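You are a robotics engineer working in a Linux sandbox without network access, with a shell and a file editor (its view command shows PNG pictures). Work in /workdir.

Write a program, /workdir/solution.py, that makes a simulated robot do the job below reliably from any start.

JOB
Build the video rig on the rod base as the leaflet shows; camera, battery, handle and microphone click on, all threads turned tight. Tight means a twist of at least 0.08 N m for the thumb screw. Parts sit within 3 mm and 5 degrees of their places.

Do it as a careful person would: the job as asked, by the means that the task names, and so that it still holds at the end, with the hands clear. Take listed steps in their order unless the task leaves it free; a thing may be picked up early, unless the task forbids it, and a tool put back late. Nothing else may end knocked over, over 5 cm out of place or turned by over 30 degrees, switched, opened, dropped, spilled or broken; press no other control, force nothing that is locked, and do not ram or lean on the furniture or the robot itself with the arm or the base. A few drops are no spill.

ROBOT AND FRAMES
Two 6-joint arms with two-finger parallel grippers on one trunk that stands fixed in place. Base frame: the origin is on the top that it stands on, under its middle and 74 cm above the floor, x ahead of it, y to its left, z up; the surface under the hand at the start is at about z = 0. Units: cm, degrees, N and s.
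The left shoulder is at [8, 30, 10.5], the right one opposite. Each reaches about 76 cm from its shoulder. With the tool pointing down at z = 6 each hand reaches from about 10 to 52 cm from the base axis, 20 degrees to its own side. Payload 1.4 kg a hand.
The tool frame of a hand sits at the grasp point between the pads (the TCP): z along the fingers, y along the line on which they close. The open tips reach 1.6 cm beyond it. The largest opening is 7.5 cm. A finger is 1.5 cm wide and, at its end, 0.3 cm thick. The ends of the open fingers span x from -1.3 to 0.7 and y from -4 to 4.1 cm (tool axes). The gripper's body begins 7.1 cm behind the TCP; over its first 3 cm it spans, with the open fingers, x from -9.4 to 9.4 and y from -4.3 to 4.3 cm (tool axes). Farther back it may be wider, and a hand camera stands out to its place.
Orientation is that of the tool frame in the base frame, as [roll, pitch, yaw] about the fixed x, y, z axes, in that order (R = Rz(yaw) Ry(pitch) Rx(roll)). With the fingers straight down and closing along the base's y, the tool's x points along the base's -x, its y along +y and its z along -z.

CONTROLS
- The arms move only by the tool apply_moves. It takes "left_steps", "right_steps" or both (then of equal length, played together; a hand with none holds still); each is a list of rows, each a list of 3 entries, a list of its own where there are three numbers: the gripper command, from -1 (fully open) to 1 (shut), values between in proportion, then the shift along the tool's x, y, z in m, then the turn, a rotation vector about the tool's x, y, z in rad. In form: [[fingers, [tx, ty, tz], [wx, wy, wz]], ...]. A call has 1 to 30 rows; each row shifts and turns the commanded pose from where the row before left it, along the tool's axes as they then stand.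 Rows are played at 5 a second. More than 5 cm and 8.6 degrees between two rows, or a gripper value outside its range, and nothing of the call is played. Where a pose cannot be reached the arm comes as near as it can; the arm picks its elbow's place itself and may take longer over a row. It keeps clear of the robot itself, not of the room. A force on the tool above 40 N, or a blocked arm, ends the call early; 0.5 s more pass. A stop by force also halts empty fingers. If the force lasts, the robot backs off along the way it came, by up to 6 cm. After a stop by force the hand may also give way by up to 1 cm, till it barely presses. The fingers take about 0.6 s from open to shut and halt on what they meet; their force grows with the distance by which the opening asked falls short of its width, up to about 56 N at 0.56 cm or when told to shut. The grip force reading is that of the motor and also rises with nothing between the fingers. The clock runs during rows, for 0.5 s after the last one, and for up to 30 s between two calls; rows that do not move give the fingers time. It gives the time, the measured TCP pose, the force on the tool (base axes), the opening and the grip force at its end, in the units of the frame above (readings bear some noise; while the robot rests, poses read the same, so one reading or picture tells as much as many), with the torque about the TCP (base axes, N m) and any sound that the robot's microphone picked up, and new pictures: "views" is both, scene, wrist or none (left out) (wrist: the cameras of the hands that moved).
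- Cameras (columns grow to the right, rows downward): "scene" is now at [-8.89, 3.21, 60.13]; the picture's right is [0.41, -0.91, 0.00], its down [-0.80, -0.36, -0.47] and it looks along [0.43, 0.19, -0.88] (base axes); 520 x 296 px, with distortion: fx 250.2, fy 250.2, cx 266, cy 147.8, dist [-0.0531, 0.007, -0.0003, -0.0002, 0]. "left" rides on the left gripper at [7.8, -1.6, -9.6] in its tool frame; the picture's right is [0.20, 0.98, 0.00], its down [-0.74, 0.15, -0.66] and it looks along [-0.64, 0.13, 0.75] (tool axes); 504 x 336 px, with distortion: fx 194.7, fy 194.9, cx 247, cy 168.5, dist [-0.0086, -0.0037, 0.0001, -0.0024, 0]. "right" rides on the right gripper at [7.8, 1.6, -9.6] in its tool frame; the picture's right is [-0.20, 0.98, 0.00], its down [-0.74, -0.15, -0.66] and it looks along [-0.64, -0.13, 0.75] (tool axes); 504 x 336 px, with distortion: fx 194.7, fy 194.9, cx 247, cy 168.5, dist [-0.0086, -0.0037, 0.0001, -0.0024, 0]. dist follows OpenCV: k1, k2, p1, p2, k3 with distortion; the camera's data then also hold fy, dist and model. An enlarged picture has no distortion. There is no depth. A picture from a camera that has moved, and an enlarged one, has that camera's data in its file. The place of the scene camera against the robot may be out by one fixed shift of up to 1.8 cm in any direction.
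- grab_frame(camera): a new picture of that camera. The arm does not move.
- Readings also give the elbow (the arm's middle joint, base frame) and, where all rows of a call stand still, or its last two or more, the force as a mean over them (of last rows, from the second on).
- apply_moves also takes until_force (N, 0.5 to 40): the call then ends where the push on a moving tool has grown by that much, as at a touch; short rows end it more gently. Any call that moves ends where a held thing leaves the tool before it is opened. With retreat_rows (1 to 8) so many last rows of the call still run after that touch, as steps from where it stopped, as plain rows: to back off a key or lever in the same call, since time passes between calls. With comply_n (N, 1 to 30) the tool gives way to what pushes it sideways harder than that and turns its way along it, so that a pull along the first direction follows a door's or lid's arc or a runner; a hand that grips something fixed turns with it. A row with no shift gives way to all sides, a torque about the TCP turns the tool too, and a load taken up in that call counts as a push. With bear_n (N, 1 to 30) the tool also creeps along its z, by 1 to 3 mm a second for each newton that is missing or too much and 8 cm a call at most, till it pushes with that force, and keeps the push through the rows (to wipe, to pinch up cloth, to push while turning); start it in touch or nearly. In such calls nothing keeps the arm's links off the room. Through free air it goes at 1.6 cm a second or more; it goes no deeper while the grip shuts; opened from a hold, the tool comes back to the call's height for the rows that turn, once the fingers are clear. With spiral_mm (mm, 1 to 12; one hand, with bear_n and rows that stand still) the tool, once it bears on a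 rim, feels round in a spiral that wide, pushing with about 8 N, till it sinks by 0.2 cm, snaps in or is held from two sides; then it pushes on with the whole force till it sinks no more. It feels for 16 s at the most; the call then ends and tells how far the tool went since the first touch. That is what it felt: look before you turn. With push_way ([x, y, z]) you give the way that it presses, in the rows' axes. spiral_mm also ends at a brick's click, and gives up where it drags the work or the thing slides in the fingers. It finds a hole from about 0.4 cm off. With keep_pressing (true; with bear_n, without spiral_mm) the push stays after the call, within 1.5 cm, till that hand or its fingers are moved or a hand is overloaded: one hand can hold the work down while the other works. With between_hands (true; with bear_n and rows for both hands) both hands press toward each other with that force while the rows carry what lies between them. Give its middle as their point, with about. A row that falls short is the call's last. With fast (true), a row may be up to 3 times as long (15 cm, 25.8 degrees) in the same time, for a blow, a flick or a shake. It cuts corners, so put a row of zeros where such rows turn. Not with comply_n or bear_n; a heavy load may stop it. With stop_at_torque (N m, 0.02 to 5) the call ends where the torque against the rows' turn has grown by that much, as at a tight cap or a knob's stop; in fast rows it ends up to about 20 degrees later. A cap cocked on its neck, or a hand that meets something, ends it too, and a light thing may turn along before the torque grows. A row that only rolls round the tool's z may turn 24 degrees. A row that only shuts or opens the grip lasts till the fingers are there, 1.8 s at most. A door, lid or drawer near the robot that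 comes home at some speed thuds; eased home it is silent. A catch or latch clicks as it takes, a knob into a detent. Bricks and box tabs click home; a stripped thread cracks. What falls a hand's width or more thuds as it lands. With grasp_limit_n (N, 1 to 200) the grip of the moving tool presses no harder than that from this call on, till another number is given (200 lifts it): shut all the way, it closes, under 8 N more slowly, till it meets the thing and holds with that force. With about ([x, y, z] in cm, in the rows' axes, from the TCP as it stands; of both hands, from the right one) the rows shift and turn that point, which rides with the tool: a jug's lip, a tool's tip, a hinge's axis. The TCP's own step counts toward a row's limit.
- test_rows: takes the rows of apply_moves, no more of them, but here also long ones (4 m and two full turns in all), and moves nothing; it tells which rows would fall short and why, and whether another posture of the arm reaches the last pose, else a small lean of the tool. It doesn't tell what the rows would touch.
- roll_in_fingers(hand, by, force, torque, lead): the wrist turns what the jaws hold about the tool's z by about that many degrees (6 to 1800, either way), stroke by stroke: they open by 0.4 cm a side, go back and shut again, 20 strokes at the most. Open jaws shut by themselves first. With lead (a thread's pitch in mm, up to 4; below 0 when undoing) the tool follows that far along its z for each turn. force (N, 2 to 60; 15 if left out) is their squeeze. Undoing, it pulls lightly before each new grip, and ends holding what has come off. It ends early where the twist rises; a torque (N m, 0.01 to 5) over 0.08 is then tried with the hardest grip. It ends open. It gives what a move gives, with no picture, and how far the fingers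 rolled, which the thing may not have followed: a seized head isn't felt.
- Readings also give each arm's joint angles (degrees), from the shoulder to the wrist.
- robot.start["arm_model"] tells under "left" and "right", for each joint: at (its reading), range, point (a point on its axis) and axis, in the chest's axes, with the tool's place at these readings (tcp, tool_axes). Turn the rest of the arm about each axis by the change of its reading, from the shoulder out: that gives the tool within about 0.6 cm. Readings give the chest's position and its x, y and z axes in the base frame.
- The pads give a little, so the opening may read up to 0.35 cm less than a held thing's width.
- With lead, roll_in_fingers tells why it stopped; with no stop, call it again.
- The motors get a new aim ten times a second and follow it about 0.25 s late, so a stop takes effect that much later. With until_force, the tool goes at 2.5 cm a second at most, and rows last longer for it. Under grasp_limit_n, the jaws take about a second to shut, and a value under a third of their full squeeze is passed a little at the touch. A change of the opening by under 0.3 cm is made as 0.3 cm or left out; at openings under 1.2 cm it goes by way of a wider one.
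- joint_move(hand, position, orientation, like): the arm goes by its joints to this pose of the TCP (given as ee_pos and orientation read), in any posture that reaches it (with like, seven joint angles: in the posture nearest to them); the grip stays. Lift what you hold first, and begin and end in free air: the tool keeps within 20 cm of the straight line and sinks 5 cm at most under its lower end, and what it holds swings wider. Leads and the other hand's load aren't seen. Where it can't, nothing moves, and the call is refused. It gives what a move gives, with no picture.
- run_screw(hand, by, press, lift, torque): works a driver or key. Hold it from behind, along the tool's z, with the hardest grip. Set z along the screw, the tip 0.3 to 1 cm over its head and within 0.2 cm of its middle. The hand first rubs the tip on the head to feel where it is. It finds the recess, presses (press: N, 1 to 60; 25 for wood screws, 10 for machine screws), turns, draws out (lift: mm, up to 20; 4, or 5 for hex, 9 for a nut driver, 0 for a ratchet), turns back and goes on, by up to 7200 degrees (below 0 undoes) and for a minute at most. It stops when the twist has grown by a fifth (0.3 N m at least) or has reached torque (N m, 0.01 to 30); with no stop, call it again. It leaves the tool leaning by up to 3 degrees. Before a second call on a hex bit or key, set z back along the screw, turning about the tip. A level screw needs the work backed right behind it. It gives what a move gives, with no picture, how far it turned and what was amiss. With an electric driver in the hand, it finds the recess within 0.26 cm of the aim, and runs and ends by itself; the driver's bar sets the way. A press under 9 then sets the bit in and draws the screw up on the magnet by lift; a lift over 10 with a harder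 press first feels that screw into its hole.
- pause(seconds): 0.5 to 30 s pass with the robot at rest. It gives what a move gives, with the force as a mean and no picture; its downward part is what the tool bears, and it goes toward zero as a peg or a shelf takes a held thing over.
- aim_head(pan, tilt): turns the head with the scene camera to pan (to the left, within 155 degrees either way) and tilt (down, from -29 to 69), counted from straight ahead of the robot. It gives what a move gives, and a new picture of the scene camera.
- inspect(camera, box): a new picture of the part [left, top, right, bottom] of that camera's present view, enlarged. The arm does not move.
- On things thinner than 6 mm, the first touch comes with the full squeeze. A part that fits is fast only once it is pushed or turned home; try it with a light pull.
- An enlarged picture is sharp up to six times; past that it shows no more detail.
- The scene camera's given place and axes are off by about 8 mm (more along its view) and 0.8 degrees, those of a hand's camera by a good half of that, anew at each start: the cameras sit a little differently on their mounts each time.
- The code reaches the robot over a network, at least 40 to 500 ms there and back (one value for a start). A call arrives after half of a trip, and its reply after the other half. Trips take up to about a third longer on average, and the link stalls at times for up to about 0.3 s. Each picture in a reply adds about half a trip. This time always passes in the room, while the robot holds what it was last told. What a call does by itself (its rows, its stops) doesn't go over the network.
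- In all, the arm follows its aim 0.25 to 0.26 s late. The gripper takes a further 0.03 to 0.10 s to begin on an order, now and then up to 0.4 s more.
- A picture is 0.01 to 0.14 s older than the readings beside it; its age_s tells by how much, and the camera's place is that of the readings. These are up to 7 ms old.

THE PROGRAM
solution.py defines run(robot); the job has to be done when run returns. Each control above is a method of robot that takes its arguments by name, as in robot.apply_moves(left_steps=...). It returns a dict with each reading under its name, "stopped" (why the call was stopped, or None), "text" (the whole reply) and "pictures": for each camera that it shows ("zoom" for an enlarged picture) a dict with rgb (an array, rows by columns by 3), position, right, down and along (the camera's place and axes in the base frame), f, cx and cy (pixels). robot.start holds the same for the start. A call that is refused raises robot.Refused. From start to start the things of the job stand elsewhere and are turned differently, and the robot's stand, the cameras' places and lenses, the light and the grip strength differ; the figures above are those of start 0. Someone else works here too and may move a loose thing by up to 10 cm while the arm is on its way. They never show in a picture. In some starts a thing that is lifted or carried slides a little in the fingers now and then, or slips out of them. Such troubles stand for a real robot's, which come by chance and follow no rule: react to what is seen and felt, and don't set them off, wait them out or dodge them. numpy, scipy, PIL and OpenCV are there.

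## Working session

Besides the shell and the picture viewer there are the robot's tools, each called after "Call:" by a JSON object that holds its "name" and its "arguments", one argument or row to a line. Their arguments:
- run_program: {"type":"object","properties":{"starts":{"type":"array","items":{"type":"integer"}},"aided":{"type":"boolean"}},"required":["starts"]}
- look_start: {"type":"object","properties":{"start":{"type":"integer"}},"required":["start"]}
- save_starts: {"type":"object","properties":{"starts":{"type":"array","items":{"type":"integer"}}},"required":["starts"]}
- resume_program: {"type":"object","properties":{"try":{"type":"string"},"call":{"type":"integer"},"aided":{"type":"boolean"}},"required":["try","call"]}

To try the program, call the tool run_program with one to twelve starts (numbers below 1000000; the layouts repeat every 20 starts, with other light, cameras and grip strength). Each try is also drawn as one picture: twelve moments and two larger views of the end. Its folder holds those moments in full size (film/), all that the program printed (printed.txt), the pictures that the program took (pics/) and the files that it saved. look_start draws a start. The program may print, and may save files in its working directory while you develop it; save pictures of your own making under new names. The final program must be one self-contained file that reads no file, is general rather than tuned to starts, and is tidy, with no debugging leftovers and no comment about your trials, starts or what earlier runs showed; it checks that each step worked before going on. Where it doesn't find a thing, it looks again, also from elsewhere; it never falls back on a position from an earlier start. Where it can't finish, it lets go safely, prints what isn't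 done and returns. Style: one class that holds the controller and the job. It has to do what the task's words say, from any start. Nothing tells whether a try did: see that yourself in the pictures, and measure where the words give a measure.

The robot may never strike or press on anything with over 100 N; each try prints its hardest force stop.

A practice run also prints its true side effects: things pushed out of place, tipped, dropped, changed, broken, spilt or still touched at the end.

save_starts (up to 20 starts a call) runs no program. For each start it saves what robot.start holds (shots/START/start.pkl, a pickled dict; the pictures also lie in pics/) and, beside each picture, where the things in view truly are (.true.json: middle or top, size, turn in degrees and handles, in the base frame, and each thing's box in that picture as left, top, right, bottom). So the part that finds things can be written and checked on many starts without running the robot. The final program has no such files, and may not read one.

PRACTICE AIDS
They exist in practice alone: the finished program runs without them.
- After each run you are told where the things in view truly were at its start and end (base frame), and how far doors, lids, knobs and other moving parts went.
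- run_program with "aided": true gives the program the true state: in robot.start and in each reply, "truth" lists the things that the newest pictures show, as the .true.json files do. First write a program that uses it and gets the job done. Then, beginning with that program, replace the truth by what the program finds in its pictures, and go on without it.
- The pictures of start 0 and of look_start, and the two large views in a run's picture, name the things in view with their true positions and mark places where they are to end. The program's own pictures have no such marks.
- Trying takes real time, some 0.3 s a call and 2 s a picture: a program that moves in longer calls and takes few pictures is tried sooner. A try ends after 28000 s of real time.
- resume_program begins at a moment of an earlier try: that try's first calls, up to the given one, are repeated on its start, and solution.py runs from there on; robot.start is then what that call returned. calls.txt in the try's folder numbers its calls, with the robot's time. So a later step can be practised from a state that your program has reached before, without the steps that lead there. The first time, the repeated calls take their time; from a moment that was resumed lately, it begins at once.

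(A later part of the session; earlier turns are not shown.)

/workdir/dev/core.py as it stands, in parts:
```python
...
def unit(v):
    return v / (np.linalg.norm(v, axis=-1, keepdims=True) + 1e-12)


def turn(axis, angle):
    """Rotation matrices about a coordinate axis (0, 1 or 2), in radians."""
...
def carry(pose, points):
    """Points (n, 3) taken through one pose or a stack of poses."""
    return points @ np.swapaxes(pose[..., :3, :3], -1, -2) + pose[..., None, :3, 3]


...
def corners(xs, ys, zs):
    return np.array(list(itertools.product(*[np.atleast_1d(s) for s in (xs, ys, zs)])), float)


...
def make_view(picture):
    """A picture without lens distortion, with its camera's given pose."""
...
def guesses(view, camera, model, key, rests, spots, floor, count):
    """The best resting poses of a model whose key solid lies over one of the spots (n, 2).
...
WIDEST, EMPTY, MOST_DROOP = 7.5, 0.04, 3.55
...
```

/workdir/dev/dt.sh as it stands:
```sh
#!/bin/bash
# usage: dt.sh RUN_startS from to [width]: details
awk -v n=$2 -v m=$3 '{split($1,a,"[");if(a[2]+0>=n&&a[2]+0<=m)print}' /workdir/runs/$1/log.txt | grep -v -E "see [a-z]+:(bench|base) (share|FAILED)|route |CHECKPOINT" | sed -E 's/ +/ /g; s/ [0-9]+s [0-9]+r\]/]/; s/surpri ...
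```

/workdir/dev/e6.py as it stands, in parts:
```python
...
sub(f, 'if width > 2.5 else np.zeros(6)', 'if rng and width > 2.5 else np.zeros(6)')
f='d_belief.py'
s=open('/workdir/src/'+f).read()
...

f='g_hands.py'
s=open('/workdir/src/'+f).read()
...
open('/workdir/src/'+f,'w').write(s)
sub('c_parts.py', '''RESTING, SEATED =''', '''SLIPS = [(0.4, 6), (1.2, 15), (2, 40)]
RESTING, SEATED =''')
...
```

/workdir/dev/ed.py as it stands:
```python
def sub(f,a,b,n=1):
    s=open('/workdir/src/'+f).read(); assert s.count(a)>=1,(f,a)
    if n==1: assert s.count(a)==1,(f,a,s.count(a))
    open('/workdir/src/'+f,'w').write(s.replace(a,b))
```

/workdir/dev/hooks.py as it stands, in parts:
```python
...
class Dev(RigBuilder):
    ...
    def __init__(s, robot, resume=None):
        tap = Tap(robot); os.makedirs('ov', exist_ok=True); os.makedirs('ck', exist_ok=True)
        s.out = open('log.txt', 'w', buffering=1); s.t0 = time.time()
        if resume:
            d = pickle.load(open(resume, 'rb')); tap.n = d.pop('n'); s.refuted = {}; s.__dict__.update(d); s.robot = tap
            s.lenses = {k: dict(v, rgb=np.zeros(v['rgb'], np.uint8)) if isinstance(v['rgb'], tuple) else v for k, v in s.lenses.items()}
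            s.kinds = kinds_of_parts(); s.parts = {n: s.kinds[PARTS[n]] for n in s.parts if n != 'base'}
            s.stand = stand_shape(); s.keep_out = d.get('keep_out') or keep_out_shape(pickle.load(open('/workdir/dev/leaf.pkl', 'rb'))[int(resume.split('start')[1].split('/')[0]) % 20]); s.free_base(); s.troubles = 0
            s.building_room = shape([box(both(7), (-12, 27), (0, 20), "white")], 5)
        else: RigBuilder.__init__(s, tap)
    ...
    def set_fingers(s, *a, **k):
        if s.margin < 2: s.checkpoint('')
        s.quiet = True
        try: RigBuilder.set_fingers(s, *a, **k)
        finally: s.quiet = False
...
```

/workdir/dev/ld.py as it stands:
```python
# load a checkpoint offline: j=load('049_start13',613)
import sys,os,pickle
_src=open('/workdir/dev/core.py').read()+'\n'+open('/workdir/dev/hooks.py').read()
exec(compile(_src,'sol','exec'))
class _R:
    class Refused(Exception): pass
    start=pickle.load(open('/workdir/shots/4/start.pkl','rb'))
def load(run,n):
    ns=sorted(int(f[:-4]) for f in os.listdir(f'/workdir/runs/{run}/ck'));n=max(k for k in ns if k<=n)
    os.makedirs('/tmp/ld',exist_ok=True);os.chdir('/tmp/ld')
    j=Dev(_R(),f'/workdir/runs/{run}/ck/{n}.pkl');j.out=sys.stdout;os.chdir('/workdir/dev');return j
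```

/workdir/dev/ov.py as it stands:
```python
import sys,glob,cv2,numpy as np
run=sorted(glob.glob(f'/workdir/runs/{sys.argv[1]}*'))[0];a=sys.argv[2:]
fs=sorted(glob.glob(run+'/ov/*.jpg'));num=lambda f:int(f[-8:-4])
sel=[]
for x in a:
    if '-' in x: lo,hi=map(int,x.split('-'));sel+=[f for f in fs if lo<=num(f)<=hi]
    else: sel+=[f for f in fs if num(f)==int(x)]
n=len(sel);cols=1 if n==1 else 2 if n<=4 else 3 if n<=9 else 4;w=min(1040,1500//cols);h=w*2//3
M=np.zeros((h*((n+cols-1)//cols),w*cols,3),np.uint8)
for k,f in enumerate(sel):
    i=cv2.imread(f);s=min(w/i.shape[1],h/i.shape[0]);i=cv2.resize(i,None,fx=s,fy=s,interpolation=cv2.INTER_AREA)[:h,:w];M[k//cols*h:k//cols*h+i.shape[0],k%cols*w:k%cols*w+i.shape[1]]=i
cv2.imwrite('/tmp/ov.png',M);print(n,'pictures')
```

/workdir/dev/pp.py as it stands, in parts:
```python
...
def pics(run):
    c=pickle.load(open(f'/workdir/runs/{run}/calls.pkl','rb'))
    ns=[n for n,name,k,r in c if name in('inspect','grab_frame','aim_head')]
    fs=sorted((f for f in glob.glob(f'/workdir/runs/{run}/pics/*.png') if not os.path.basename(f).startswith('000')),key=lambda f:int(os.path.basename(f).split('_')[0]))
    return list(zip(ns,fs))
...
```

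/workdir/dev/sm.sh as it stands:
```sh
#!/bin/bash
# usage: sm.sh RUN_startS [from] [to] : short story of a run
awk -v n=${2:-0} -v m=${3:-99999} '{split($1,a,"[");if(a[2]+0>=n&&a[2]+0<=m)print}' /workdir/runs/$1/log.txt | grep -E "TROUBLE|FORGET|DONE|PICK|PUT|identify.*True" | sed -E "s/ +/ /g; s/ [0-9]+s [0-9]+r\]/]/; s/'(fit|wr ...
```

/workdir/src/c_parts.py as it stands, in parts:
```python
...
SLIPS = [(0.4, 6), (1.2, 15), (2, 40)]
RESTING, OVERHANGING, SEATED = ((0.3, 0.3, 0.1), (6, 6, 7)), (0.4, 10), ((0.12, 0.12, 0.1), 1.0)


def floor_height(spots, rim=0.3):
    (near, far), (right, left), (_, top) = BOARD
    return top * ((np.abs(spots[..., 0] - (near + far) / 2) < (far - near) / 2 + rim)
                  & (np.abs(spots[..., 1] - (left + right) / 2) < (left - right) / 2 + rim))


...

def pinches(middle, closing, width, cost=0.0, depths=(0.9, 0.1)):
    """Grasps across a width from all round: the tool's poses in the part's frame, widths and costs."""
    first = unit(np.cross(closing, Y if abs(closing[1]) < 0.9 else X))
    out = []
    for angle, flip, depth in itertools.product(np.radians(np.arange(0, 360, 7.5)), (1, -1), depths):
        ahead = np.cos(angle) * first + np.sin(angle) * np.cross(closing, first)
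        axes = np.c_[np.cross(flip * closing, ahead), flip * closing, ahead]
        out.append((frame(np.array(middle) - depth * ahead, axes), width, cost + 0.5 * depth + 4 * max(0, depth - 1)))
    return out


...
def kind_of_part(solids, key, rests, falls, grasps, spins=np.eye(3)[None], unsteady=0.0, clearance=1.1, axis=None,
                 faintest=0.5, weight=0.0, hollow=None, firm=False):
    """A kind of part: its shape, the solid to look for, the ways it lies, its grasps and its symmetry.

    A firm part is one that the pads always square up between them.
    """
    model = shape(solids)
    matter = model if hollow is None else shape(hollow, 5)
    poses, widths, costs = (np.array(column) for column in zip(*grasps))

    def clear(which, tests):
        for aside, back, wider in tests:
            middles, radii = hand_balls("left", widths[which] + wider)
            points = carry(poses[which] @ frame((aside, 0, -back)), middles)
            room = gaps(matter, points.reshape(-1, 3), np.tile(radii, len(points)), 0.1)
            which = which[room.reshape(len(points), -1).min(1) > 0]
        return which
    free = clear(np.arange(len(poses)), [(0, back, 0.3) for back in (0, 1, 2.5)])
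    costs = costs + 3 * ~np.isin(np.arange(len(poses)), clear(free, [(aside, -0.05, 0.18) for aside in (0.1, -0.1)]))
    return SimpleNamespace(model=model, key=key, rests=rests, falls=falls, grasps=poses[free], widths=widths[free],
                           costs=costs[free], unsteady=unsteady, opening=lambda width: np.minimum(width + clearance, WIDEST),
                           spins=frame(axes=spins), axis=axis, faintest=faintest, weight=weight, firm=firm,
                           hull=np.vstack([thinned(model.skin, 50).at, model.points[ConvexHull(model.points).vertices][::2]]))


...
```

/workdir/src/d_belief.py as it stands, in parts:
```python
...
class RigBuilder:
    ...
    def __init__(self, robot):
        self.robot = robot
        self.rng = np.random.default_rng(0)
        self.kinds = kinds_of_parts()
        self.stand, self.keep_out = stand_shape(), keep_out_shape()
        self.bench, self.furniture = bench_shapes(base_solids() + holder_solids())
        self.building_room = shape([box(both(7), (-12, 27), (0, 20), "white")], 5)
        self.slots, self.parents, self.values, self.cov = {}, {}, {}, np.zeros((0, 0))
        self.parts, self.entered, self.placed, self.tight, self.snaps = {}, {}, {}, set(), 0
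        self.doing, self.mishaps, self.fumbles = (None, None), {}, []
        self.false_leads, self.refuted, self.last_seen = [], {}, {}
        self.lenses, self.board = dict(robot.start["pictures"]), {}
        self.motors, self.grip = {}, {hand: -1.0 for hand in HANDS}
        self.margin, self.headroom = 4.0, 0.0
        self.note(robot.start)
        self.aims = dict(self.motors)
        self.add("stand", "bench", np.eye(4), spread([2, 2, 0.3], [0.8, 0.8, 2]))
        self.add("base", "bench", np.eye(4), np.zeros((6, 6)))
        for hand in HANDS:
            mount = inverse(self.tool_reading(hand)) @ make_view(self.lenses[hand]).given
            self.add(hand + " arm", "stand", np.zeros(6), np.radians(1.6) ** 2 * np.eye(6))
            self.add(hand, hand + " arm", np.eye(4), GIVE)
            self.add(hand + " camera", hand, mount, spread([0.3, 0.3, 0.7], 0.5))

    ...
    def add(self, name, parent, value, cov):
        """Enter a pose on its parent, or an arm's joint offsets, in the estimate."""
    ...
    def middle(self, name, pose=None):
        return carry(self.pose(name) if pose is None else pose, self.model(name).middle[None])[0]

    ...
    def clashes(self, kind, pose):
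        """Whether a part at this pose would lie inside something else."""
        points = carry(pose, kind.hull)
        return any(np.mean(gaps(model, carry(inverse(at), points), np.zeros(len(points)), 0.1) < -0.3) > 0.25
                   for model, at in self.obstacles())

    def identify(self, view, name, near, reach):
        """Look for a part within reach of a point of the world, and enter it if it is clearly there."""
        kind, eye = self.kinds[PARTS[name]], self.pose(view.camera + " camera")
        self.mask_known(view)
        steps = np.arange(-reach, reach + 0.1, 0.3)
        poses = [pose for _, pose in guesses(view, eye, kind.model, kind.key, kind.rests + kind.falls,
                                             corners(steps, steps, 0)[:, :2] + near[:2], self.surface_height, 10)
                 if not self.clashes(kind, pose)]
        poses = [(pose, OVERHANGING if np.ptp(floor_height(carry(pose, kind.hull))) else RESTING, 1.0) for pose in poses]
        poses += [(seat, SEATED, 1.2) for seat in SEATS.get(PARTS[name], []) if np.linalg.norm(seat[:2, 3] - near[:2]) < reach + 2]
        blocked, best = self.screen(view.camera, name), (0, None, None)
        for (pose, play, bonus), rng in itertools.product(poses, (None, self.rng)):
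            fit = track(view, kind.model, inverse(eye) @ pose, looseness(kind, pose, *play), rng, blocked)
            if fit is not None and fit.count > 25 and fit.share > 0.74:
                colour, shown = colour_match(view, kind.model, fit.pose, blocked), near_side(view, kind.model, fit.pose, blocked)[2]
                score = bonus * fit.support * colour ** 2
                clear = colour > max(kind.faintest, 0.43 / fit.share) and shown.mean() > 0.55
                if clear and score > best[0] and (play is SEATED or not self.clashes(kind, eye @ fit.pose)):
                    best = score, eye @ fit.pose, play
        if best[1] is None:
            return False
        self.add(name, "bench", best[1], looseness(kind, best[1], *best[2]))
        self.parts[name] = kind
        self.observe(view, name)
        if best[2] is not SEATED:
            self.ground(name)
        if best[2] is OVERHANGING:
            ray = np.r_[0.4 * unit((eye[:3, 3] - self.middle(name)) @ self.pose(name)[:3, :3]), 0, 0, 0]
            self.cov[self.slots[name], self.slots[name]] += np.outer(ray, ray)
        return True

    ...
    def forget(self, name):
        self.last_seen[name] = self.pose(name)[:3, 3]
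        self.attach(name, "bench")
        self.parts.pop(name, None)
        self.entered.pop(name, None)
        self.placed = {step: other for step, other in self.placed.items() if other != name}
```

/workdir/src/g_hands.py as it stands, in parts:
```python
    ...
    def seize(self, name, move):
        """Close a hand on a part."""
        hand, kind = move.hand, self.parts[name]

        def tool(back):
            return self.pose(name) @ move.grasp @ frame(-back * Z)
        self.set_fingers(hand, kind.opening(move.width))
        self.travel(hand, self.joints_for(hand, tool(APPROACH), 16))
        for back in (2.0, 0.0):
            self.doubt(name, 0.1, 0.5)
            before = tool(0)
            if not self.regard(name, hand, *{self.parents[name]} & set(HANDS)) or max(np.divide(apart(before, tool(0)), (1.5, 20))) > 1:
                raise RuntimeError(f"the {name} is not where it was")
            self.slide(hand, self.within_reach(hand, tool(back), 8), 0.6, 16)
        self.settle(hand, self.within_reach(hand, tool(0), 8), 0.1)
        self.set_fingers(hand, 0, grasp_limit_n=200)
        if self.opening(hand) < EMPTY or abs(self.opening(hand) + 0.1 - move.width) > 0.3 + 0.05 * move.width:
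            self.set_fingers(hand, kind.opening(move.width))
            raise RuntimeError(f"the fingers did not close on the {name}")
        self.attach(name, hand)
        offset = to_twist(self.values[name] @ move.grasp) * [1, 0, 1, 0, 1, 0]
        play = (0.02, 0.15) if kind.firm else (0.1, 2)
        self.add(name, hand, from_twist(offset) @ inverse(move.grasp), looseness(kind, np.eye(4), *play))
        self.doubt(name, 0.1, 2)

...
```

```bash
cd /workdir/dev; ./sm.sh 049_start10 600 1100 | head -70; ./sm.sh 049_start18 150 700 | head -50
```

```text
[615] DONE camera camera error 0.26 [([30.0, -13.3, 8.1], -90.0, 0)]
[619] PICK hood left w 1.23
[636] PICK hood right w 6.34
[656] PUT hood right hood
[660] TROUBLE a move was stopped: stopped in row 18 (right hand): the held thing left the tool;  ['put', 'put', 'present', 'travel', 'glide', 'drive',
[661] FORGET hood
[698] identify hood [ 1.99 33.33 1.38 -0.11 0.01 -0.21]
[698] PICK hood left w 6.34
[702] TROUBLE the hood is not where it was ['pick', 'pick', 'seize']
[708] FORGET hood
[710] identify hood [ 3.58 38.56 10.48 3.06 -0.33 0.08]
[717] FORGET hood
[726] identify hood [ 1.99 33.36 1.09 -0.07 0. -0.21]
[726] PICK hood left w 6.34
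[730] TROUBLE the hood is not where it was ['pick', 'pick', 'seize']
[737] FORGET hood
[739] identify hood [ 3.52 38.53 10.39 3.05 -0.33 0.12]
[746] FORGET hood
[754] identify hood [ 2.05 33.28 1.23 -0.1 -0. -0.2 ]
[754] PICK hood left w 6.34
[758] TROUBLE the hood is not where it was ['pick', 'pick', 'seize']
[764] FORGET hood
[766] identify hood [ 3.52 38.56 10.47 3.06 -0.33 0.09]
[773] FORGET hood
[789] identify hood [ 2.94 38.25 7.13 -0.2 -2.07 2.13]
[789] PICK hood left w 3.6
[792] TROUBLE the hood is not where it was ['pick', 'pick', 'seize']
[798] FORGET hood
[801] identify hood [ 0.97 31.7 10.78 -0.37 -3.08 -0.19]
[808] FORGET hood
[821] identify hood [ 1.01 31.42 -0.8 0.14 0.73 2.8 ]
[821] PICK hood left w 0.25
[826] TROUBLE the hood is not where it was ['pick', 'pick', 'seize']
[832] FORGET hood
[834] identify hood [ 0.26 26.75 5.46 -1.35 0.18 -0.16]
[841] FORGET hood
[854] identify hood [ 2.94 38.05 7.84 -0.28 -2.26 1.96]
[854] PICK hood left w 1.23
[858] TROUBLE the hood is not where it was ['pick', 'pick', 'seize']
[866] FORGET hood
[868] identify hood [ 3.72 36.31 8.35 -0.28 -2.3 1.83]
[875] FORGET hood
[894] identify hood [ 3.66 36.37 8.16 -0.34 -2.28 1.9 ]
[894] PICK hood left w 1.23
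[910] PICK hood right w 6.34
[927] TROUBLE the fingers did not close on the hood ['hand_over', 'pick', 'pick', 'seize']
[936] TROUBLE IN RECOVER row 1 steps farther than a row can; nothing moved
[940] PICK hood right w 6.34
[956] TROUBLE the fingers did not close on the hood ['stand_down', 'set_aside', 'hand_over', 'pick', 'pick', 'seize']
[968] PICK hood right w 6.34
[983] TROUBLE the fingers did not close on the hood ['stand_down', 'set_aside', 'hand_over', 'pick', 'pick', 'seize']
[996] PICK hood right w 6.34
[1008] TROUBLE IN RECOVER the fingers did not close on the hood
[1015] PUT hood left None
[1033] TROUBLE the hood did not stay where it was put ['stand_down', 'set_aside', 'put', 'put', 'leave', 'leave']
[1040] FORGET hood
[1042] identify hood [-5.69 42.7 7.65 -1.66 -0.01 -0.04]
[151] PICK rod 1 left w 1.5
[165] PUT rod 1 left near rod
[260] TROUBLE the rod 1 did not go in ['put', 'put', 'enter']
[268] PUT rod 1 left near rod
[311] PUT rod 1 left None
[329] PICK rod 1 left w 1.5
[332] TROUBLE the rod 1 is not where it was ['pick', 'pick', 'seize']
[344] PICK rod 1 left w 1.5
[348] TROUBLE out of the left arm's reach ['pick', 'pick', 'seize', 'slide', 'line']
[364] PICK hood right w 6.34
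[379] PUT hood right None
[395] PICK hood right w 6.34
[407] PUT hood right None
[423] TROUBLE no way to bring the near rod to its place ['fetch']
[445] TROUBLE no way to bring the near rod to its place ['fetch']
[466] TROUBLE no way to bring the near rod to its place ['fetch']
[488] TROUBLE no way to bring the near rod to its place ['fetch']
[510] TROUBLE no way to bring the near rod to its place ['fetch']
[532] TROUBLE no way to bring the near rod to its place ['fetch']
```

```bash
cd /workdir/dev; grep -c "out of reach" ../runs/049_start*/log.txt ../runs/047_start*/log.txt | grep -v ":0"; python3 - <<'EOF'
import pickle
s=pickle.load(open('/workdir/shots/4/start.pkl','rb'))
for j in s['arm_model']['left']['joints'] if 'joints' in s['arm_model']['left'] else [s['arm_model']['left']]: print({k:v for k,v in j.items() if k in('range','at')} if isinstance(j,dict) else j)
EOF
./dt.sh 049_start16 1088 1100 190 | grep -v "settle"; ./dt.sh 049_start10 652 712 150 | grep -v "settle\|resync"; python3 ov.py 049_start10 696-712
```

```text
../runs/049_start13/log.txt:2
../runs/047_start0/log.txt:5
../runs/047_start1/log.txt:1
../runs/047_start4/log.txt:4
../runs/047_start9/log.txt:3
{'at': [0.38, 25.15, 0.0, 75.62, 80.06, 89.82, 0.07], 'range': [[-148.0, 173.0], [-88.0, 118.0], [0.0, 0.0], [2.0, 175.0], [-88.0, 88.0], [2.0, 178.0], [-118.0, 118.0]]}
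[1088] push 9.0 [0.1, 1.3, 9.3] [-0.05 -0.32 22.18] [-0.06 3.01 2.15 5.96 2.02 0.11]
[1089] push 14.0 [-0.5, 0.3, 12.4] [-0.08 -0.49 21.98] [-0.02 4.45 3.64 8.72 3.3 0.16]
[1090] push 19.0 [-0.4, -0.3, 19.4] [-0.18 -0.6 21.64] [-0.03 6.07 4.5 12.01 4.63 0.17]
[1091] push 24.0 [-0.2, -0.7, 21.2] [-0.23 -0.5 21.15] [-0.14 7.16 5.78 15.31 5.86 0.25]
[1092] push 29.0 [-0.5, 0.5, 27.0] [-0.12 -0.6 21.03] [-0.05 8.56 7.33 18.37 7.17 0.26]
[1093] push 34.0 [-0.4, -0.2, 33.5] [-0.12 -0.64 20.91] [-0.05 10.15 8.61 21.71 8.46 0.23]
[1094] push 0.0 [2.0, 1.7, 2.8] [-0.49 0.03 38.13] [3.04 22.07 -17.09 37.74 9.06 -5.58]
[1096] resync right None [-12.41 -26.07 34.52 -61.46 -9.27 22.46]
[1097] STILL MOVING 0.43
[1098] STILL MOVING 0.43
[1099] see right:handle FAILED n 0
[1099] see scene:handle share 0.97 n 191 sur 0.2 moved 0.00cm 0.1deg colour 0.90
[1099] see right:microphone FAILED n 0
[1099] see scene:microphone share 0.99 n 208 sur 1.3 moved 0.09cm 1.0deg colour 0.91
[653] play left 1 {} lag [-0.1 -0.15 0.04 0.49 -0.04 0.08] F [-0.3, 0.2, -1.1] w 2.46 []
[656] see right:hood share 0.96 n 309 sur 0.3 moved 0.07cm 0.5deg colour 0.89
[656] see left:hood share 0.98 n 377 sur 6.0 moved 0.12cm 0.6deg colour 0.87
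[656] PLAN hood 0.1s 48>r51:0.9
[656] PUT hood right hood [0.05 13.66 1.66 -0. 0.01 -0.01]
[660] play right 23 {} lag [0. 0.17 0.14 0.27 -0.48 0.01] F [-0.2, 0.9, 1.0] w 0.0 ['stopped in row 18 (right hand): the held thing left the tool; the
[660] TROUBLE a move was stopped: stopped in row 18 (right hand): the held thing left the tool; the commanded pose is now the measured one ['fit', 'fi
[660] RECOVER False
[661] play right 1 {'grasp_limit_n': 200} lag [0.04 0.18 0.1 0.34 -0.46 0.07] F [-1.4, 0.5, -0.2] w 0.0 []
[661] FORGET hood
[663] play right 1 {} lag [0.05 0.02 -0.04 0.05 0.01 -0.] F [0.2, -0.1, -0.9] w 0.99 []
[669] identify hood [2.8 32.4 5.38] False 
[670] identify hood [2.4 30. 5.35] False 
[671] identify hood [1.6 30.8 7.02] False 
[672] identify hood [-6.8 -48. 6.22] False 
[673] identify hood [26. -8.4 4.58] False 
[677] identify hood [0.4 30.8 4.57] False 
[678] identify hood [2. 32. 5.35] False 
[679] identify hood [0.4 30.4 7.02] False 
[690] identify hood [2.8 34. 2.57] False 
[691] identify hood [4.4 34. 5.35] False 
[692] identify hood [1.6 32.4 5.38] False 
[693] identify hood [3.6 31.2 5.35] False 
[696] identify hood [3.2 34.8 7.02] False 
[697] identify hood [2.4 34.4 4.57] False 
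[698] see left:hood share 0.75 n 388 sur 0.7 moved 0.07cm 0.1deg colour 0.77
[698] identify hood [3.2 37.6 5.35] True [1.99 33.33 1.38 -0.11 0.01 -0.21]
[698] PLAN hood 0.3s 23>l22:0.5
[698] PICK hood left w 6.34 grasp [-0.04 3.17 9.99] [0.38 0. -0.92]
[699] play left 1 {} lag [0.07 -0.15 0.07 -0.22 -0.2 -0.08] F [-0.3, -0.6, -0.8] w 7.49 []
[702] see left:hood FAILED n 383
[702] TROUBLE the hood is not where it was ['fit', 'fit', 'fetch', 'bring', 'pick', 'pick', 'seize']
[702] RECOVER True
[704] play left 1 {} lag [-0.11 -0.03 0.02 -0.13 -0.1 -0.12] F [-0.5, -0.4, -0.1] w 7.49 []
[708] see left:hood FAILED n 363
[708] see scene:hood FAILED n 400
[708] FORGET hood
[710] see left:hood share 0.72 n 190 sur 4.0 moved 0.28cm 2.2deg colour 0.77
[710] identify hood [2. 34.4 7.02] True [3.58 38.56 10.48 3.06 -0.33 0.08]
[712] see left:hood share 0.84 n 328 sur 3.7 moved 0.08cm 0.6deg colour 0.80
[712] see scene:hood FAILED n 315
[712] VERIFY hood True [3.56 38.56 10.4 3.05 -0.34 0.08] [([31.7, 14.4, 5.1], -103.0, 49)]
9 pictures
```

View /tmp/ov.png

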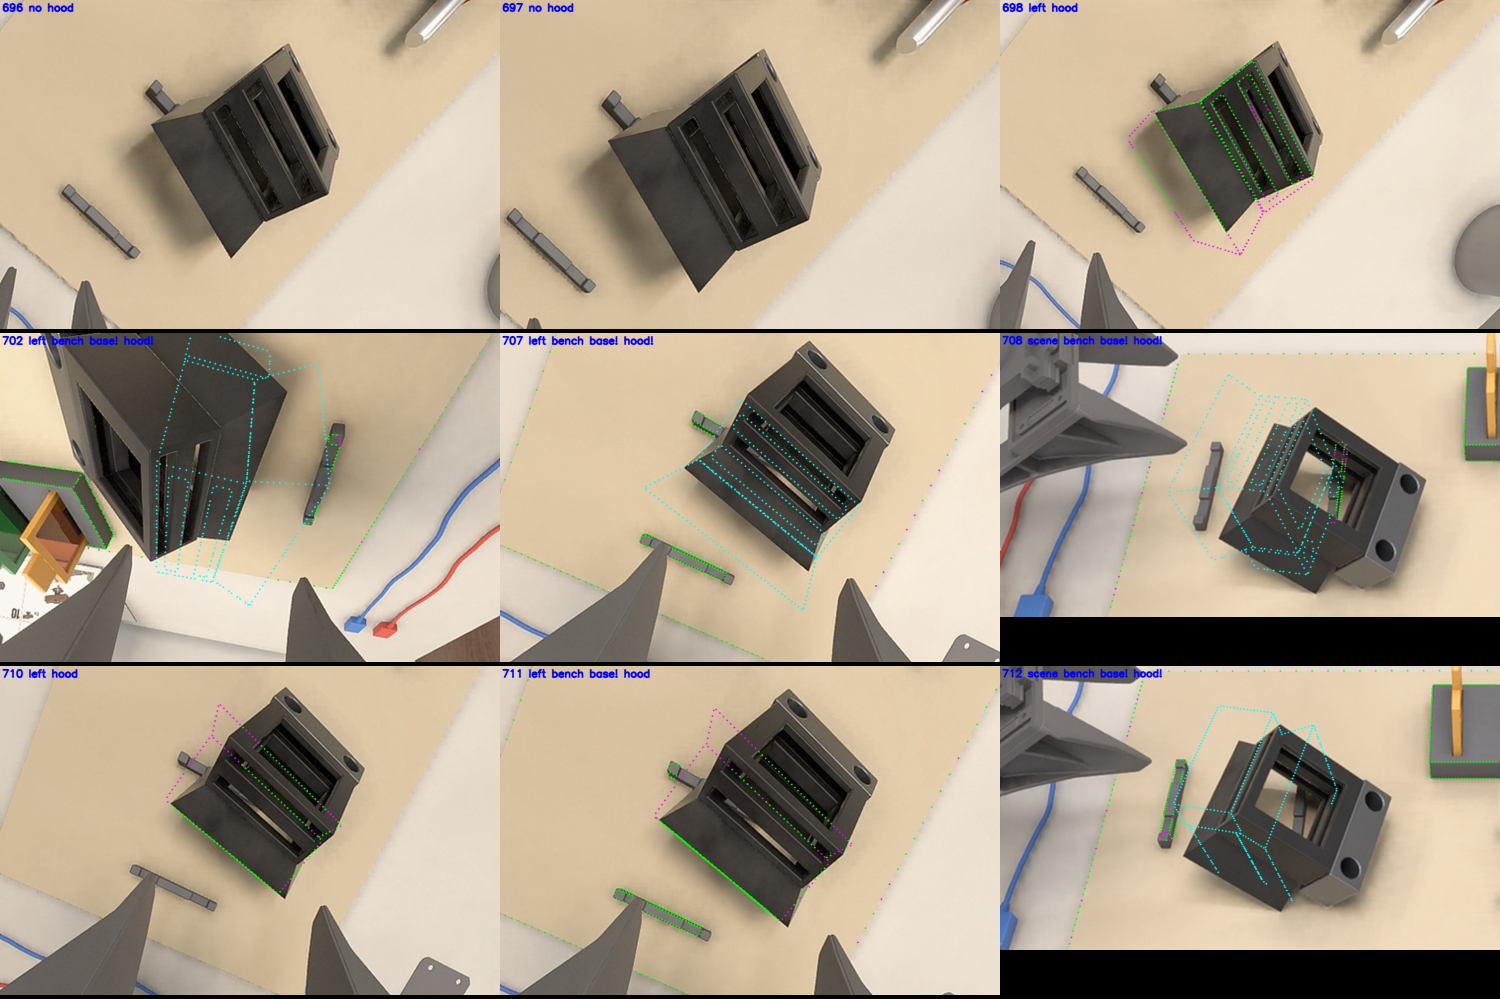

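```bash
cd /workdir; grep -n "^def " src/a_geo.py | tr '\n' ' '; awk '/^def near_side/,0' src/a_geo.py
```

```text
31:def unit(v): 35:def turn(axis, angle): 47:def frame(position=(0, 0, 0), axes=np.eye(3)): 54:def inverse(pose): 59:def carry(pose, points): 64:def shifted(pose, by): 68:def from_twist(twist): 72:def to_twist(pose): 76:def apart(a, b): 82:def adjoint(pose): 89:def spread(shift, degrees): 96:def solid(points, colour, rounding=0.0, rings=()): 119:def corners(xs, ys, zs): 123:def both(half, middle=0.0): 127:def box(xs, ys, zs, colour, rounding=0.0, rings=()): 132:def circle(middle, radius, axis, sides=24): 138:def drum(axis, profile, colour, middle=(0, 0, 0), rings=()): 144:def rectangle(xs, ys, z): 148:def foot(half_x, ys, top, colour, depth=0.6, chamfer=0.3): 154:def shape(solids, step=0.25): 174:def skin(solids, count=500): 187:def facing(model, eye): 193:def hidden(model, eye, points, owner=None, margin=-0.03): 215:def gaps(model, points, radii, cap): 227:def outline(model, eye): 244:def select(record, keep): 250:def make_view(picture): 266:def project(view, points): 270:def in_picture(view, pixels, border=3): 274:def edge_maps(view): 289:def pieces_in_view(view, model, pose, blocked=None, most=400): 313:def edge_candidates(view, pieces, reach): 333:def pixel_rates(view, pose, pieces): 341:def mirage_rates(view, pieces): 349:def coarse_search(view, pieces, pose, cov, rng): 369:def track(view, model, pose, cov, rng, blocked=None): 409:def colour_maps(view): 421:def look_up(view, maps, kinds, points): 426:def near_side(view, model, pose, blocked): 433:def colour_match(view, model, pose, blocked): 439:def thinned(record, count, weight=None): 444:def template(model, eye): 453:def lowest(model, axes): 457:def guesses(view, camera, model, key, rests, spots, floor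, count): 495:def about_middle(model, pose, shift, degrees): def near_side(view, model, pose, blocked):
    """The colours and places of the points on a model's near side, and which of them a picture shows."""
    spots = facing(model, inverse(pose)[:3, 3])
    points = carry(pose, spots.at)
    return spots.colour, points, in_picture(view, project(view, points)) & ~blocked(points)


def colour_match(view, model, pose, blocked):
    """How well the picture shows the model's colours at a pose in the camera's frame."""
    colours, points, shown = near_side(view, model, pose, blocked)
    return float(look_up(view, colour_maps(view), colours[shown], points[shown]).mean()) if shown.any() else 0.0


def thinned(record, count, weight=None):
    total = np.cumsum(np.ones(len(record.at)) if weight is None else weight)
    return select(record, np.searchsorted(total, (np.arange(count) + 0.5) / count * total[-1]))


def template(model, eye):
    """Some edge pieces and surface points that show from about this eye."""
    key = tuple(np.round(8 * unit(eye - model.middle))) + (round(2 * np.log(np.linalg.norm(eye - model.middle))),)
    if key not in model.templates:
        pieces = outline(model, eye)
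        model.templates[key] = thinned(pieces, 60, pieces.length), thinned(facing(model, eye), 50)
    return model.templates[key]


def lowest(model, axes):
    return min((part.points @ axes[2]).min() - part.rounding for part in model.solids)


def guesses(view, camera, model, key, rests, spots, floor, count):
    """The best resting poses of a model whose key solid lies over one of the spots (n, 2).

    camera is the camera's pose and floor gives the height of the surface under spots.
    """
    back, edges, colours = inverse(camera), edge_maps(view), colour_maps(view)
    anchor, found = model.solids[key].middle, []
    for down in rests:
        tipped = Rotation.align_vectors([-Z], [down])[0].as_matrix()
        places = np.c_[spots, floor(spots) + anchor @ tipped[2] - lowest(model, tipped)]
        seen = carry(back, places)
        near = cv2.dilate(colours[COLOURS.index(model.solids[key].colour)], np.ones((3, 3)),
                          iterations=max(1, int(0.3 * view.f / np.median(seen[:, 2]))))
        likely = look_up(view, near[None], 0, seen) > 0.65
        places = places[likely & in_picture(view, project(view, seen))]
        cells = np.unique(np.floor(places[:, :2] / 10), axis=0, return_inverse=True)[1].ravel()
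        for cell in np.unique(cells):
            here = places[cells == cell]
            middle, seen = here.mean(0), carry(back, here)[:, None]
            blur = max(1.5, 0.25 * view.f / seen[:, 0, 2].mean())
            for yaw in np.linspace(0, 2 * np.pi, int(np.clip(7 * model.radius, 20, 48)), endpoint=False):
                axes = turn(2, yaw) @ tipped
                pieces, patches = template(model, anchor + (camera[:3, 3] - middle) @ axes)
                into = (back[:3, :3] @ axes).T
                points = (pieces.at - anchor) @ into
                run = np.subtract(*project(view, seen.mean(0) + [points + 0.01 * pieces.along @ into, points]))
                kinds = np.round(np.arctan2(run[:, 0], -run[:, 1]) * 8 / np.pi).astype(int) % 8
                score = (np.mean(1 / (1 + (look_up(view, edges, kinds, seen + points) / blur) ** 2), 1)
                         * look_up(view, colours, patches.colour, seen + (patches.at - anchor) @ into).mean(1))
                found.append((score.max(), frame(here[score.argmax()] - axes @ anchor, axes)))
    best = []
    for score, pose in sorted(found, key=lambda entry: -entry[0]):
        if len(best) < count and all(np.linalg.norm(carry(pose, model.points) - carry(other, model.points), axis=1).max()
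                                     > 0.5 * model.radius for _, other in best):
            best.append((score, pose))
    return best


def about_middle(model, pose, shift, degrees):
    """Covariance of a model's own twist from spreads along and about the world's axes at its middle."""
    change = adjoint(frame(model.middle, pose[:3, :3].T))
    return change @ spread(shift, degrees) @ change.T
```

```bash
cd /workdir; awk '/^def pieces_in_view/,/^def near_side/' src/a_geo.py; ls runs/049_start10 runs/049_start10/pics | head -20; cat dev/pp.py; grep -n "def make_view" -A14 src/a_geo.py
```

```text
def pieces_in_view(view, model, pose, blocked=None, most=400):
    """Visible edge pieces of a model at a pose in the camera's frame, evenly thinned."""
    pieces = outline(model, inverse(pose)[:3, 3])
    points = carry(pose, pieces.at)
    pieces.pixel = project(view, points)
    run = project(view, points + 0.01 * pieces.along @ pose[:3, :3].T) - pieces.pixel
    out = project(view, points + 0.01 * pieces.side @ pose[:3, :3].T) - pieces.pixel
    normal = unit(run[:, ::-1] * [1, -1])
    pieces.normal = normal * np.where(np.sum(normal * out, 1) < 0, -1, 1)[:, None]
    pieces.span = np.linalg.norm(run, axis=1) * 100 * pieces.length
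    pieces.depth = points[:, 2]
    pieces.shiny = pieces.rim & np.array([part.colour == "steel" for part in model.solids])[pieces.owner]
    keep = in_picture(view, pieces.pixel) & (pieces.depth > 3)
    if blocked is not None and keep.any():
        keep[keep] = ~blocked(points[keep])
    pieces = select(pieces, keep)
    if len(pieces.span):
        total = np.cumsum(pieces.span)
        marks = np.arange(total[0] / 2, total[-1], max(3, total[-1] / most))
        pieces = select(pieces, np.unique(np.searchsorted(total, marks)))
        pieces.span = np.full(len(pieces.at), total[-1] / len(pieces.at))
    return pieces


def edge_candidates(view, pieces, reach):
    """Places and contrasts of the edges met along each piece's normal; on steel, a highlight's rim counts little."""
    steps = np.arange(-reach - 2, reach + 2.5, 1.0)
    along = pieces.normal[:, ::-1] * [1, -1]
    profile = 0
    for aside in (-2, -1, 0, 1, 2):
        at = (pieces.pixel + aside * along)[:, None] + steps[:, None] * pieces.normal[:, None]
        profile = profile + cv2.remap(view.image, at.astype(np.float32), None, cv2.INTER_LINEAR,
                                      borderMode=cv2.BORDER_REPLICATE) / 5
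    change, level = profile[:, 2:] - profile[:, :-2], profile[:, 2:] + profile[:, :-2] + 50
    light = level * change.sum(2, keepdims=True) / level.sum(2, keepdims=True)
    change = np.where(pieces.shiny[:, None, None], 4 * (change - light) + np.maximum(light, 0.45 * light), change)
    slope = np.linalg.norm(change, axis=2)
    contrast = np.linalg.norm(change / level, axis=2)[:, 1:-1]
    before, here, after = slope[:, :-2], slope[:, 1:-1], slope[:, 2:]
    peak = (here > before) & (here >= after)
    place = steps[2:-2] + np.where(peak, 0.5 * (after - before) / np.maximum(2 * here - before - after, 1e-6), 0)
    return place, peak * np.clip((contrast - 0.025) / 0.15, 0, 1)


def pixel_rates(view, pose, pieces):
    """How far each piece moves along its normal for a twist of the model in its own frame."""
    points = carry(pose, pieces.at)
    slant = np.sum(pieces.normal * points[:, :2], 1) / points[:, 2]
    rate = (np.c_[pieces.normal, -slant] * (view.f / points[:, 2:])) @ pose[:3, :3]
    return np.c_[rate, np.cross(pieces.at, rate)]


def mirage_rates(view, pieces):
    """How far reflections may seem to move either long side of a steel rod, at its one end and at the other."""
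    long = pieces.shiny & (np.abs(pieces.along[:, 1]) > 0.99)
    first = pieces.normal @ pieces.normal[long.argmax()] > 0
    rates = np.c_[first, ~first][:, :, None] * (0.5 + np.outer(pieces.at[:, 1], (1, -1)) / 14)[:, None]
    return rates.reshape(-1, 4) * (0.07 * long * view.f / pieces.depth)[:, None]


def coarse_search(view, pieces, pose, cov, rng):
    """The twist, drawn from the prior, that best lays the pieces on the picture's edges."""
    pieces = select(pieces, np.linspace(0, len(pieces.at) - 1, min(120, len(pieces.at))).astype(int))
    maps = edge_maps(view)
    kind = np.round(np.arctan2(pieces.normal[:, 1], pieces.normal[:, 0]) * 8 / np.pi).astype(int) % 8
    values, vectors = np.linalg.eigh(cov)
    root = vectors * np.sqrt(values.clip(0))
    rates = pixel_rates(view, pose, pieces) @ root
    width = np.sqrt(np.mean(np.sum(rates ** 2, 1)))
    draws = np.vstack([np.zeros(6), 1.3 * rng.standard_normal((1500, 6))])
    for scale in (0.35, 0.22, 0.13, 0.08, 0.05):
        pixels = project(view, carry(pose @ from_twist(draws @ root.T), pieces.at))
        column, row = np.moveaxis(np.clip(pixels + 0.5, 0, view.size - 1).astype(int), -1, 0)
        blur = max(1.5, scale * width)
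        score = np.mean(1 / (1 + (maps[kind, row, column] / blur) ** 2), 1) - 0.004 * np.sum(draws ** 2, 1)
        best = draws[np.argsort(-score)[:25]]
        draws = np.vstack([best, np.repeat(best, 24, 0) + 1.3 * scale * rng.standard_normal((600, 6))])
    return root @ best[0]


def track(view, model, pose, cov, rng, blocked=None):
    """Fit a model to a picture from a prior pose in the camera's frame, with random draws around it if rng is given.

    Gives the pose, the picture's information about it, and the share of edges that were found.
    """
    pieces = pieces_in_view(view, model, pose, blocked)
    if len(pieces.at) < 12:
        return None
    rates = pixel_rates(view, pose, pieces)
    width = np.sqrt(np.mean(np.sum(rates @ cov * rates, 1)))
    twist = coarse_search(view, pieces, pose, cov, rng) if rng and width > 2.5 else np.zeros(6)
    prior, step = block_diag(np.linalg.inv(cov + 1e-10 * np.eye(6)), np.eye(4)), np.zeros(10)
    for blurs in ((np.clip(0.25 * width, 3, 6), 3, 2.2), (2.2, 1.5, 1.1), (1.1, 0.8, 0.8)):
        now = pose @ from_twist(twist)
        pieces = pieces_in_view(view, model, now, blocked)
        if len(pieces.at) < 12:
            return None
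        place, contrast = edge_candidates(view, pieces, int(2.5 * blurs[0]) + 3)
        rates = np.c_[pixel_rates(view, now, pieces), mirage_rates(view, pieces)]
        slack = 0.02 * view.f / pieces.depth
        noise = (0.4 ** 2 + slack ** 2) * max(1.0, len(slack) / 25)
        step[:6] = 0
        for blur in np.repeat(blurs, 2):
            miss = place - (rates @ step)[:, None]
            chance = contrast * np.exp(-0.5 * miss ** 2 / (blur ** 2 + slack ** 2)[:, None])
            total = chance.sum(1)
            found = total / (total + 0.12)
            error = np.sum(chance * place, 1) / (total + 1e-9)
            weighted = rates.T * (found / noise)
            info, pull = weighted @ rates, weighted @ error
            step = np.linalg.solve(info + prior, pull - prior[:, :6] @ twist)
        twist = to_twist(from_twist(twist) @ from_twist(step[:6]))
    kept = np.c_[np.eye(6), -info[:6, 6:] @ np.linalg.inv(info[6:, 6:] + np.eye(4))]
    info = kept @ info[:, :6]
    return SimpleNamespace(pose=pose @ from_twist(twist), twist=twist, info=info, pull=kept @ pull - info @ step[:6],
                           share=float(np.mean(found) / 0.85), count=len(found),
                           support=float(np.sum((found - 0.4) * pieces.span * np.where(pieces.rim, 1, 0.3))),
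                           surprise=float(twist @ prior[:6, :6] @ twist + step[6:] @ step[6:]), pieces=pieces, found=found)


def colour_maps(view):
    """For each colour of the palette, how well each pixel matches it."""
    if view.colours is None:
        level = np.log(cv2.GaussianBlur(view.image, (0, 0), 0.7) / view.board + 0.06) - np.log(1.06)
        level = np.stack([level.mean(2), level[..., 0] - level[..., 1] + 0.075, level[..., 2] - level[..., 1] - 0.19])
        table = np.float32(list(PALETTE.values()))[..., None, None]
        near = np.stack([(1 + np.sum(((level - row[:3]) / row[3:]) ** 2, 0) / 6) ** -3 for row in table])
        behind = near[0] + 0.04 + np.multiply.outer(np.float32([2 * (name != "white") for name in PALETTE]), near[1])
        view.colours = np.ascontiguousarray(near / (near + behind), np.float32)
    return view.colours


def look_up(view, maps, kinds, points):
    column, row = np.moveaxis(np.clip(project(view, points) + 0.5, 0, view.size - 1).astype(int), -1, 0)
    return maps[kinds, row, column]


def near_side(view, model, pose, blocked):
runs/049_start10:
calls.pkl
calls.txt
ck
film
film.png
log.txt
ov
pics
printed.txt
solution.py

runs/049_start10/pics:
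000_left.json
000_left.png
000_right.json
000_right.png
000_scene.json
000_scene.png
009_scene.json
# pp.py RUN:k ... : the program's pictures by the dev call number
import cv2,numpy as np,glob,sys,pickle,os
def pics(run):
    c=pickle.load(open(f'/workdir/runs/{run}/calls.pkl','rb'))
    ns=[n for n,name,k,r in c if name in('inspect','grab_frame','aim_head')]
    fs=sorted((f for f in glob.glob(f'/workdir/runs/{run}/pics/*.png') if not os.path.basename(f).startswith('000')),key=lambda f:int(os.path.basename(f).split('_')[0]))
    return list(zip(ns,fs))
if __name__=='__main__':
    out=[]
    for a in sys.argv[1:]:
        run,n=a.split(':');n,_,k=n.partition('.')
        L=[f for m,f in pics(run) if m>=int(n)];f=L[int(k or 0)];im=cv2.imread(f);im=np.uint8(255*(im/255)**.55)
        im=cv2.resize(im,(630,420) if im.shape[0]>300 else (630,359),interpolation=cv2.INTER_CUBIC);im=np.pad(im,((0,420-len(im)),(0,0),(0,0)))
        cv2.putText(im,a+' '+os.path.basename(f),(4,16),0,.5,(0,0,255),1);out.append(im)
    out+=[0*out[0]]*(len(out)%2)
    cv2.imwrite('/tmp/h.png',np.vstack([np.hstack(out[i:i+2]) for i in range(0,len(out),2)]))
250:def make_view(picture):
251-    """A picture without lens distortion, with its camera's given pose."""
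252-    rgb, f = np.asarray(picture["rgb"], np.uint8), float(picture["f"])
253-    centre = np.array([picture["cx"], picture["cy"]], float) - 0.5
254-    if picture.get("dist") is not None:
255-        lens = np.array([[f, 0, centre[0]], [0, picture.get("fy", f), centre[1]], [0, 0, 1]])
256-        plain = np.array([[f, 0, centre[0]], [0, f, centre[1]], [0, 0, 1]])
257-        grid = cv2.initUndistortRectifyMap(lens, np.asarray(picture["dist"], float), None, plain,
258-                                           rgb.shape[1::-1], cv2.CV_32FC1)
259-        rgb = cv2.remap(rgb, *grid, cv2.INTER_CUBIC, borderMode=cv2.BORDER_REPLICATE)
260-    axes = np.array([picture["right"], picture["down"], picture["along"]], float).T
261-    return SimpleNamespace(image=rgb.astype(np.float32), f=f, centre=centre, size=np.array(rgb.shape[1::-1]),
262-                           given=frame(picture["position"], Rotation.from_matrix(axes).as_matrix()),
263-                           edge_maps=None, colours=None)
264-
```

```bash
cd /workdir/dev; cat ed.py; python3 - <<'EOF'
from ed import sub
sub('c_parts.py','''RESTING, OVERHANGING, SEATED = ((0.3, 0.3, 0.1), (6, 6, 7)), (0.4, 10), ((0.12, 0.12, 0.1), 1.0)
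''','''RESTING, OVERHANGING, SEATED = ((0.3, 0.3, 0.1), (6, 6, 7)), (0.4, 10), ((0.12, 0.12, 0.1), 1.0)
PROPPED = (0.5, 12)
''')
sub('c_parts.py','''def pinches(middle, closing''','''def all_tilts(rest, axis):
    """Ways that may point down in a part that has fallen onto something."""
    if axis is not None:
        return [unit(rest + slope * np.eye(3)[axis]) for slope in (-1.5, -0.8, -0.35, 0.35, 0.8, 1.5)]
    return [turn(2, 2.4 * index) @ turn(1, np.arccos(height)) @ Z for index, height in enumerate(np.linspace(-0.98, 0.98, 56))]


def pinches(middle, closing''')
sub('c_parts.py','''    return SimpleNamespace(model=model, key=key, rests=rests, falls=falls, grasps=poses[free], widths=widths[free],
                           costs=costs[free], unsteady=unsteady, opening=lambda width: np.minimum(width + clearance, WIDEST),
''','''    return SimpleNamespace(model=model, key=key, rests=rests, falls=falls, tilts=all_tilts(rests[0], axis),
                           grasps=poses[free], widths=widths[free], costs=costs[free], unsteady=unsteady,
                           opening=lambda width: np.minimum(width + clearance, WIDEST),
''')
sub('d_belief.py','''        steps = np.arange(-reach, reach + 0.1, 0.3)
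        poses = [pose for _, pose in guesses(view, eye, kind.model, kind.key, kind.rests + kind.falls,
                                             corners(steps, steps, 0)[:, :2] + near[:2], self.surface_height, 10)
                 if not self.clashes(kind, pose)]
        poses = [(pose, OVERHANGING if np.ptp(floor_height(carry(pose, kind.hull))) else RESTING, 1.0) for pose in poses]
''','''        steps = np.arange(-reach, reach + 0.1, 0.3)

        def likely(downs, count):
            spots = corners(steps, steps, 0)[:, :2] + near[:2]
            return [pose for _, pose in guesses(view, eye, kind.model, kind.key, downs, spots, self.surface_height, count)
                    if not self.clashes(kind, pose)]
        poses = [(pose, OVERHANGING if np.ptp(floor_height(carry(pose, kind.hull))) else RESTING, 1.0)
                 for pose in likely(kind.rests + kind.falls, 10)]
        if name in self.handled:
            poses += [(pose, PROPPED, 0.85) for pose in likely(kind.tilts, 25)]
''')
sub('d_belief.py','''        if best[2] is OVERHANGING:
''','''        if best[2] in (OVERHANGING, PROPPED):
''')
sub('d_belief.py','''        self.doing, self.mishaps, self.fumbles = (None, None), {}, []
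''','''        self.doing, self.handled, self.mishaps, self.fumbles = (None, None), set(), {}, []
''')
sub('g_hands.py','''        self.set_fingers(hand, 0, grasp_limit_n=200)
        if self.opening(hand) < EMPTY or abs(''','''        self.set_fingers(hand, 0, grasp_limit_n=200)
        self.handled.add(name)
        if self.opening(hand) < EMPTY or abs(''')
s=open('hooks.py').read()
s=s.replace("s.refuted = {}; s.__dict__","s.refuted = {}; s.handled = set(); s.__dict__")
open('hooks.py','w').write(s)
EOF
python3 build.py x5.py; cat > t41.py <<'EOF'
from ld import *
from pp import pics
import json,time
def view_of(j,run,n):
    f=[f for m,f in pics(run) if m==n][0]
    d=json.load(open(f[:-4]+'.json')); d['rgb']=cv2.imread(f)[...,::-1]
    for a,b in (('fx','f'),): 
        if b not in d: d[b]=d[a]
    v=make_view(d); v.camera=[c for c in ('scene','left','right') if np.linalg.norm((j.values['stand']@v.given)[:3,3]-j.pose(c+' camera')[:3,3])<5][0]
    v.board=j.board[v.camera]; v.n=n; v.items=[]; v.label=str(n); return v
def next_ck(run,n): return min(k for k in (int(f[:-4]) for f in os.listdir(f'/workdir/runs/{run}/ck')) if k>=n)
if __name__=='__main__':
    run='049_start10'
    for n,near in ((669,(2.8,32.4,5.4)),(671,(1.6,30.8,7)),(690,(2.8,34,2.6)),(696,(3.2,34.8,7)),(698,(3.2,37.6,5.35)),(710,(2,34.4,7))):
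        j=load(run,next_ck(run,n))
        if 'hood' in j.parts: j.forget('hood')
        j.handled.add('hood'); v=view_of(j,run,n); t=time.time(); os.chdir('/tmp/ld')
        ok=j.identify(v,'hood',np.array(near),3.0)
        print(n,v.camera,ok,ok and (j.middle('hood'),np.degrees(np.arccos(j.pose('hood')[2,2]))),f'{time.time()-t:.0f}s')
EOF
python3 t41.py
```

```text
def sub(f,a,b,n=1):
    s=open('/workdir/src/'+f).read(); assert s.count(a)>=1,(f,a)
    if n==1: assert s.count(a)==1,(f,a,s.count(a))
    open('/workdir/src/'+f,'w').write(s.replace(a,b))
[673 1858s 18r]   see scene:hood share 0.94 n 400 surprise 0.0 moved 0.01cm 0.0deg colour 0.83
[673 1858s 18r] identify hood [ 2.8 32.4  5.4] True [-0.22 26.38  4.99 -0.86  0.11 -0.2 ]
669 scene True (array([ 1.11, 32.27,  5.97]), np.float64(49.573475303705706)) 15s
[673 1858s 18r]   see scene:hood share 0.92 n 400 surprise 0.0 moved 0.04cm 0.0deg colour 0.83
[673 1858s 18r] identify hood [ 1.6 30.8  7. ] True [-0.24 26.38  5.03 -0.86  0.11 -0.2 ]
671 scene True (array([ 1.08, 32.27,  6.  ]), np.float64(49.60708871290039)) 14s
[693 1947s 19r]   see left:hood share 1.00 n 400 surprise 0.0 moved 0.01cm 0.0deg colour 0.85
[693 1947s 19r] identify hood [ 2.8 34.   2.6] True [ 0.46 26.61  4.2  -0.86  0.09 -0.21]
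690 left True (array([ 1.77, 32.5 ,  5.18]), np.float64(49.528474364161056)) 16s
[698 1968s 3r] FORGET hood
[698 1968s 18r]   see left:hood share 0.98 n 399 surprise 0.0 moved 0.05cm 0.2deg colour 0.88
[698 1968s 18r] identify hood [ 3.2 34.8  7. ] True [ 0.36 26.58  4.16 -0.86  0.1  -0.21]
696 left True (array([ 1.7 , 32.46,  5.18]), np.float64(49.264143345680246)) 15s
[698 1968s 4r] FORGET hood
[698 1968s 18r]   see left:hood share 0.99 n 400 surprise 4.3 moved 0.94cm 11.6deg colour 0.88
[698 1968s 18r] identify hood [ 3.2  37.6   5.35] True [ 0.35 26.58  4.18 -0.86  0.1  -0.21]
698 left True (array([ 1.7 , 32.46,  5.2 ]), np.float64(49.25192015280356)) 14s
[712 2001s 3r] FORGET hood
[712 2001s 14r]   see left:hood share 1.00 n 400 surprise 0.0 moved 0.02cm 0.1deg colour 0.84
[712 2001s 14r] identify hood [ 2.  34.4  7. ] True [ 0.36 26.6   4.14 -0.85  0.1  -0.21]
710 left True (array([ 1.7 , 32.48,  5.18]), np.float64(48.99416106601911)) 11s
```

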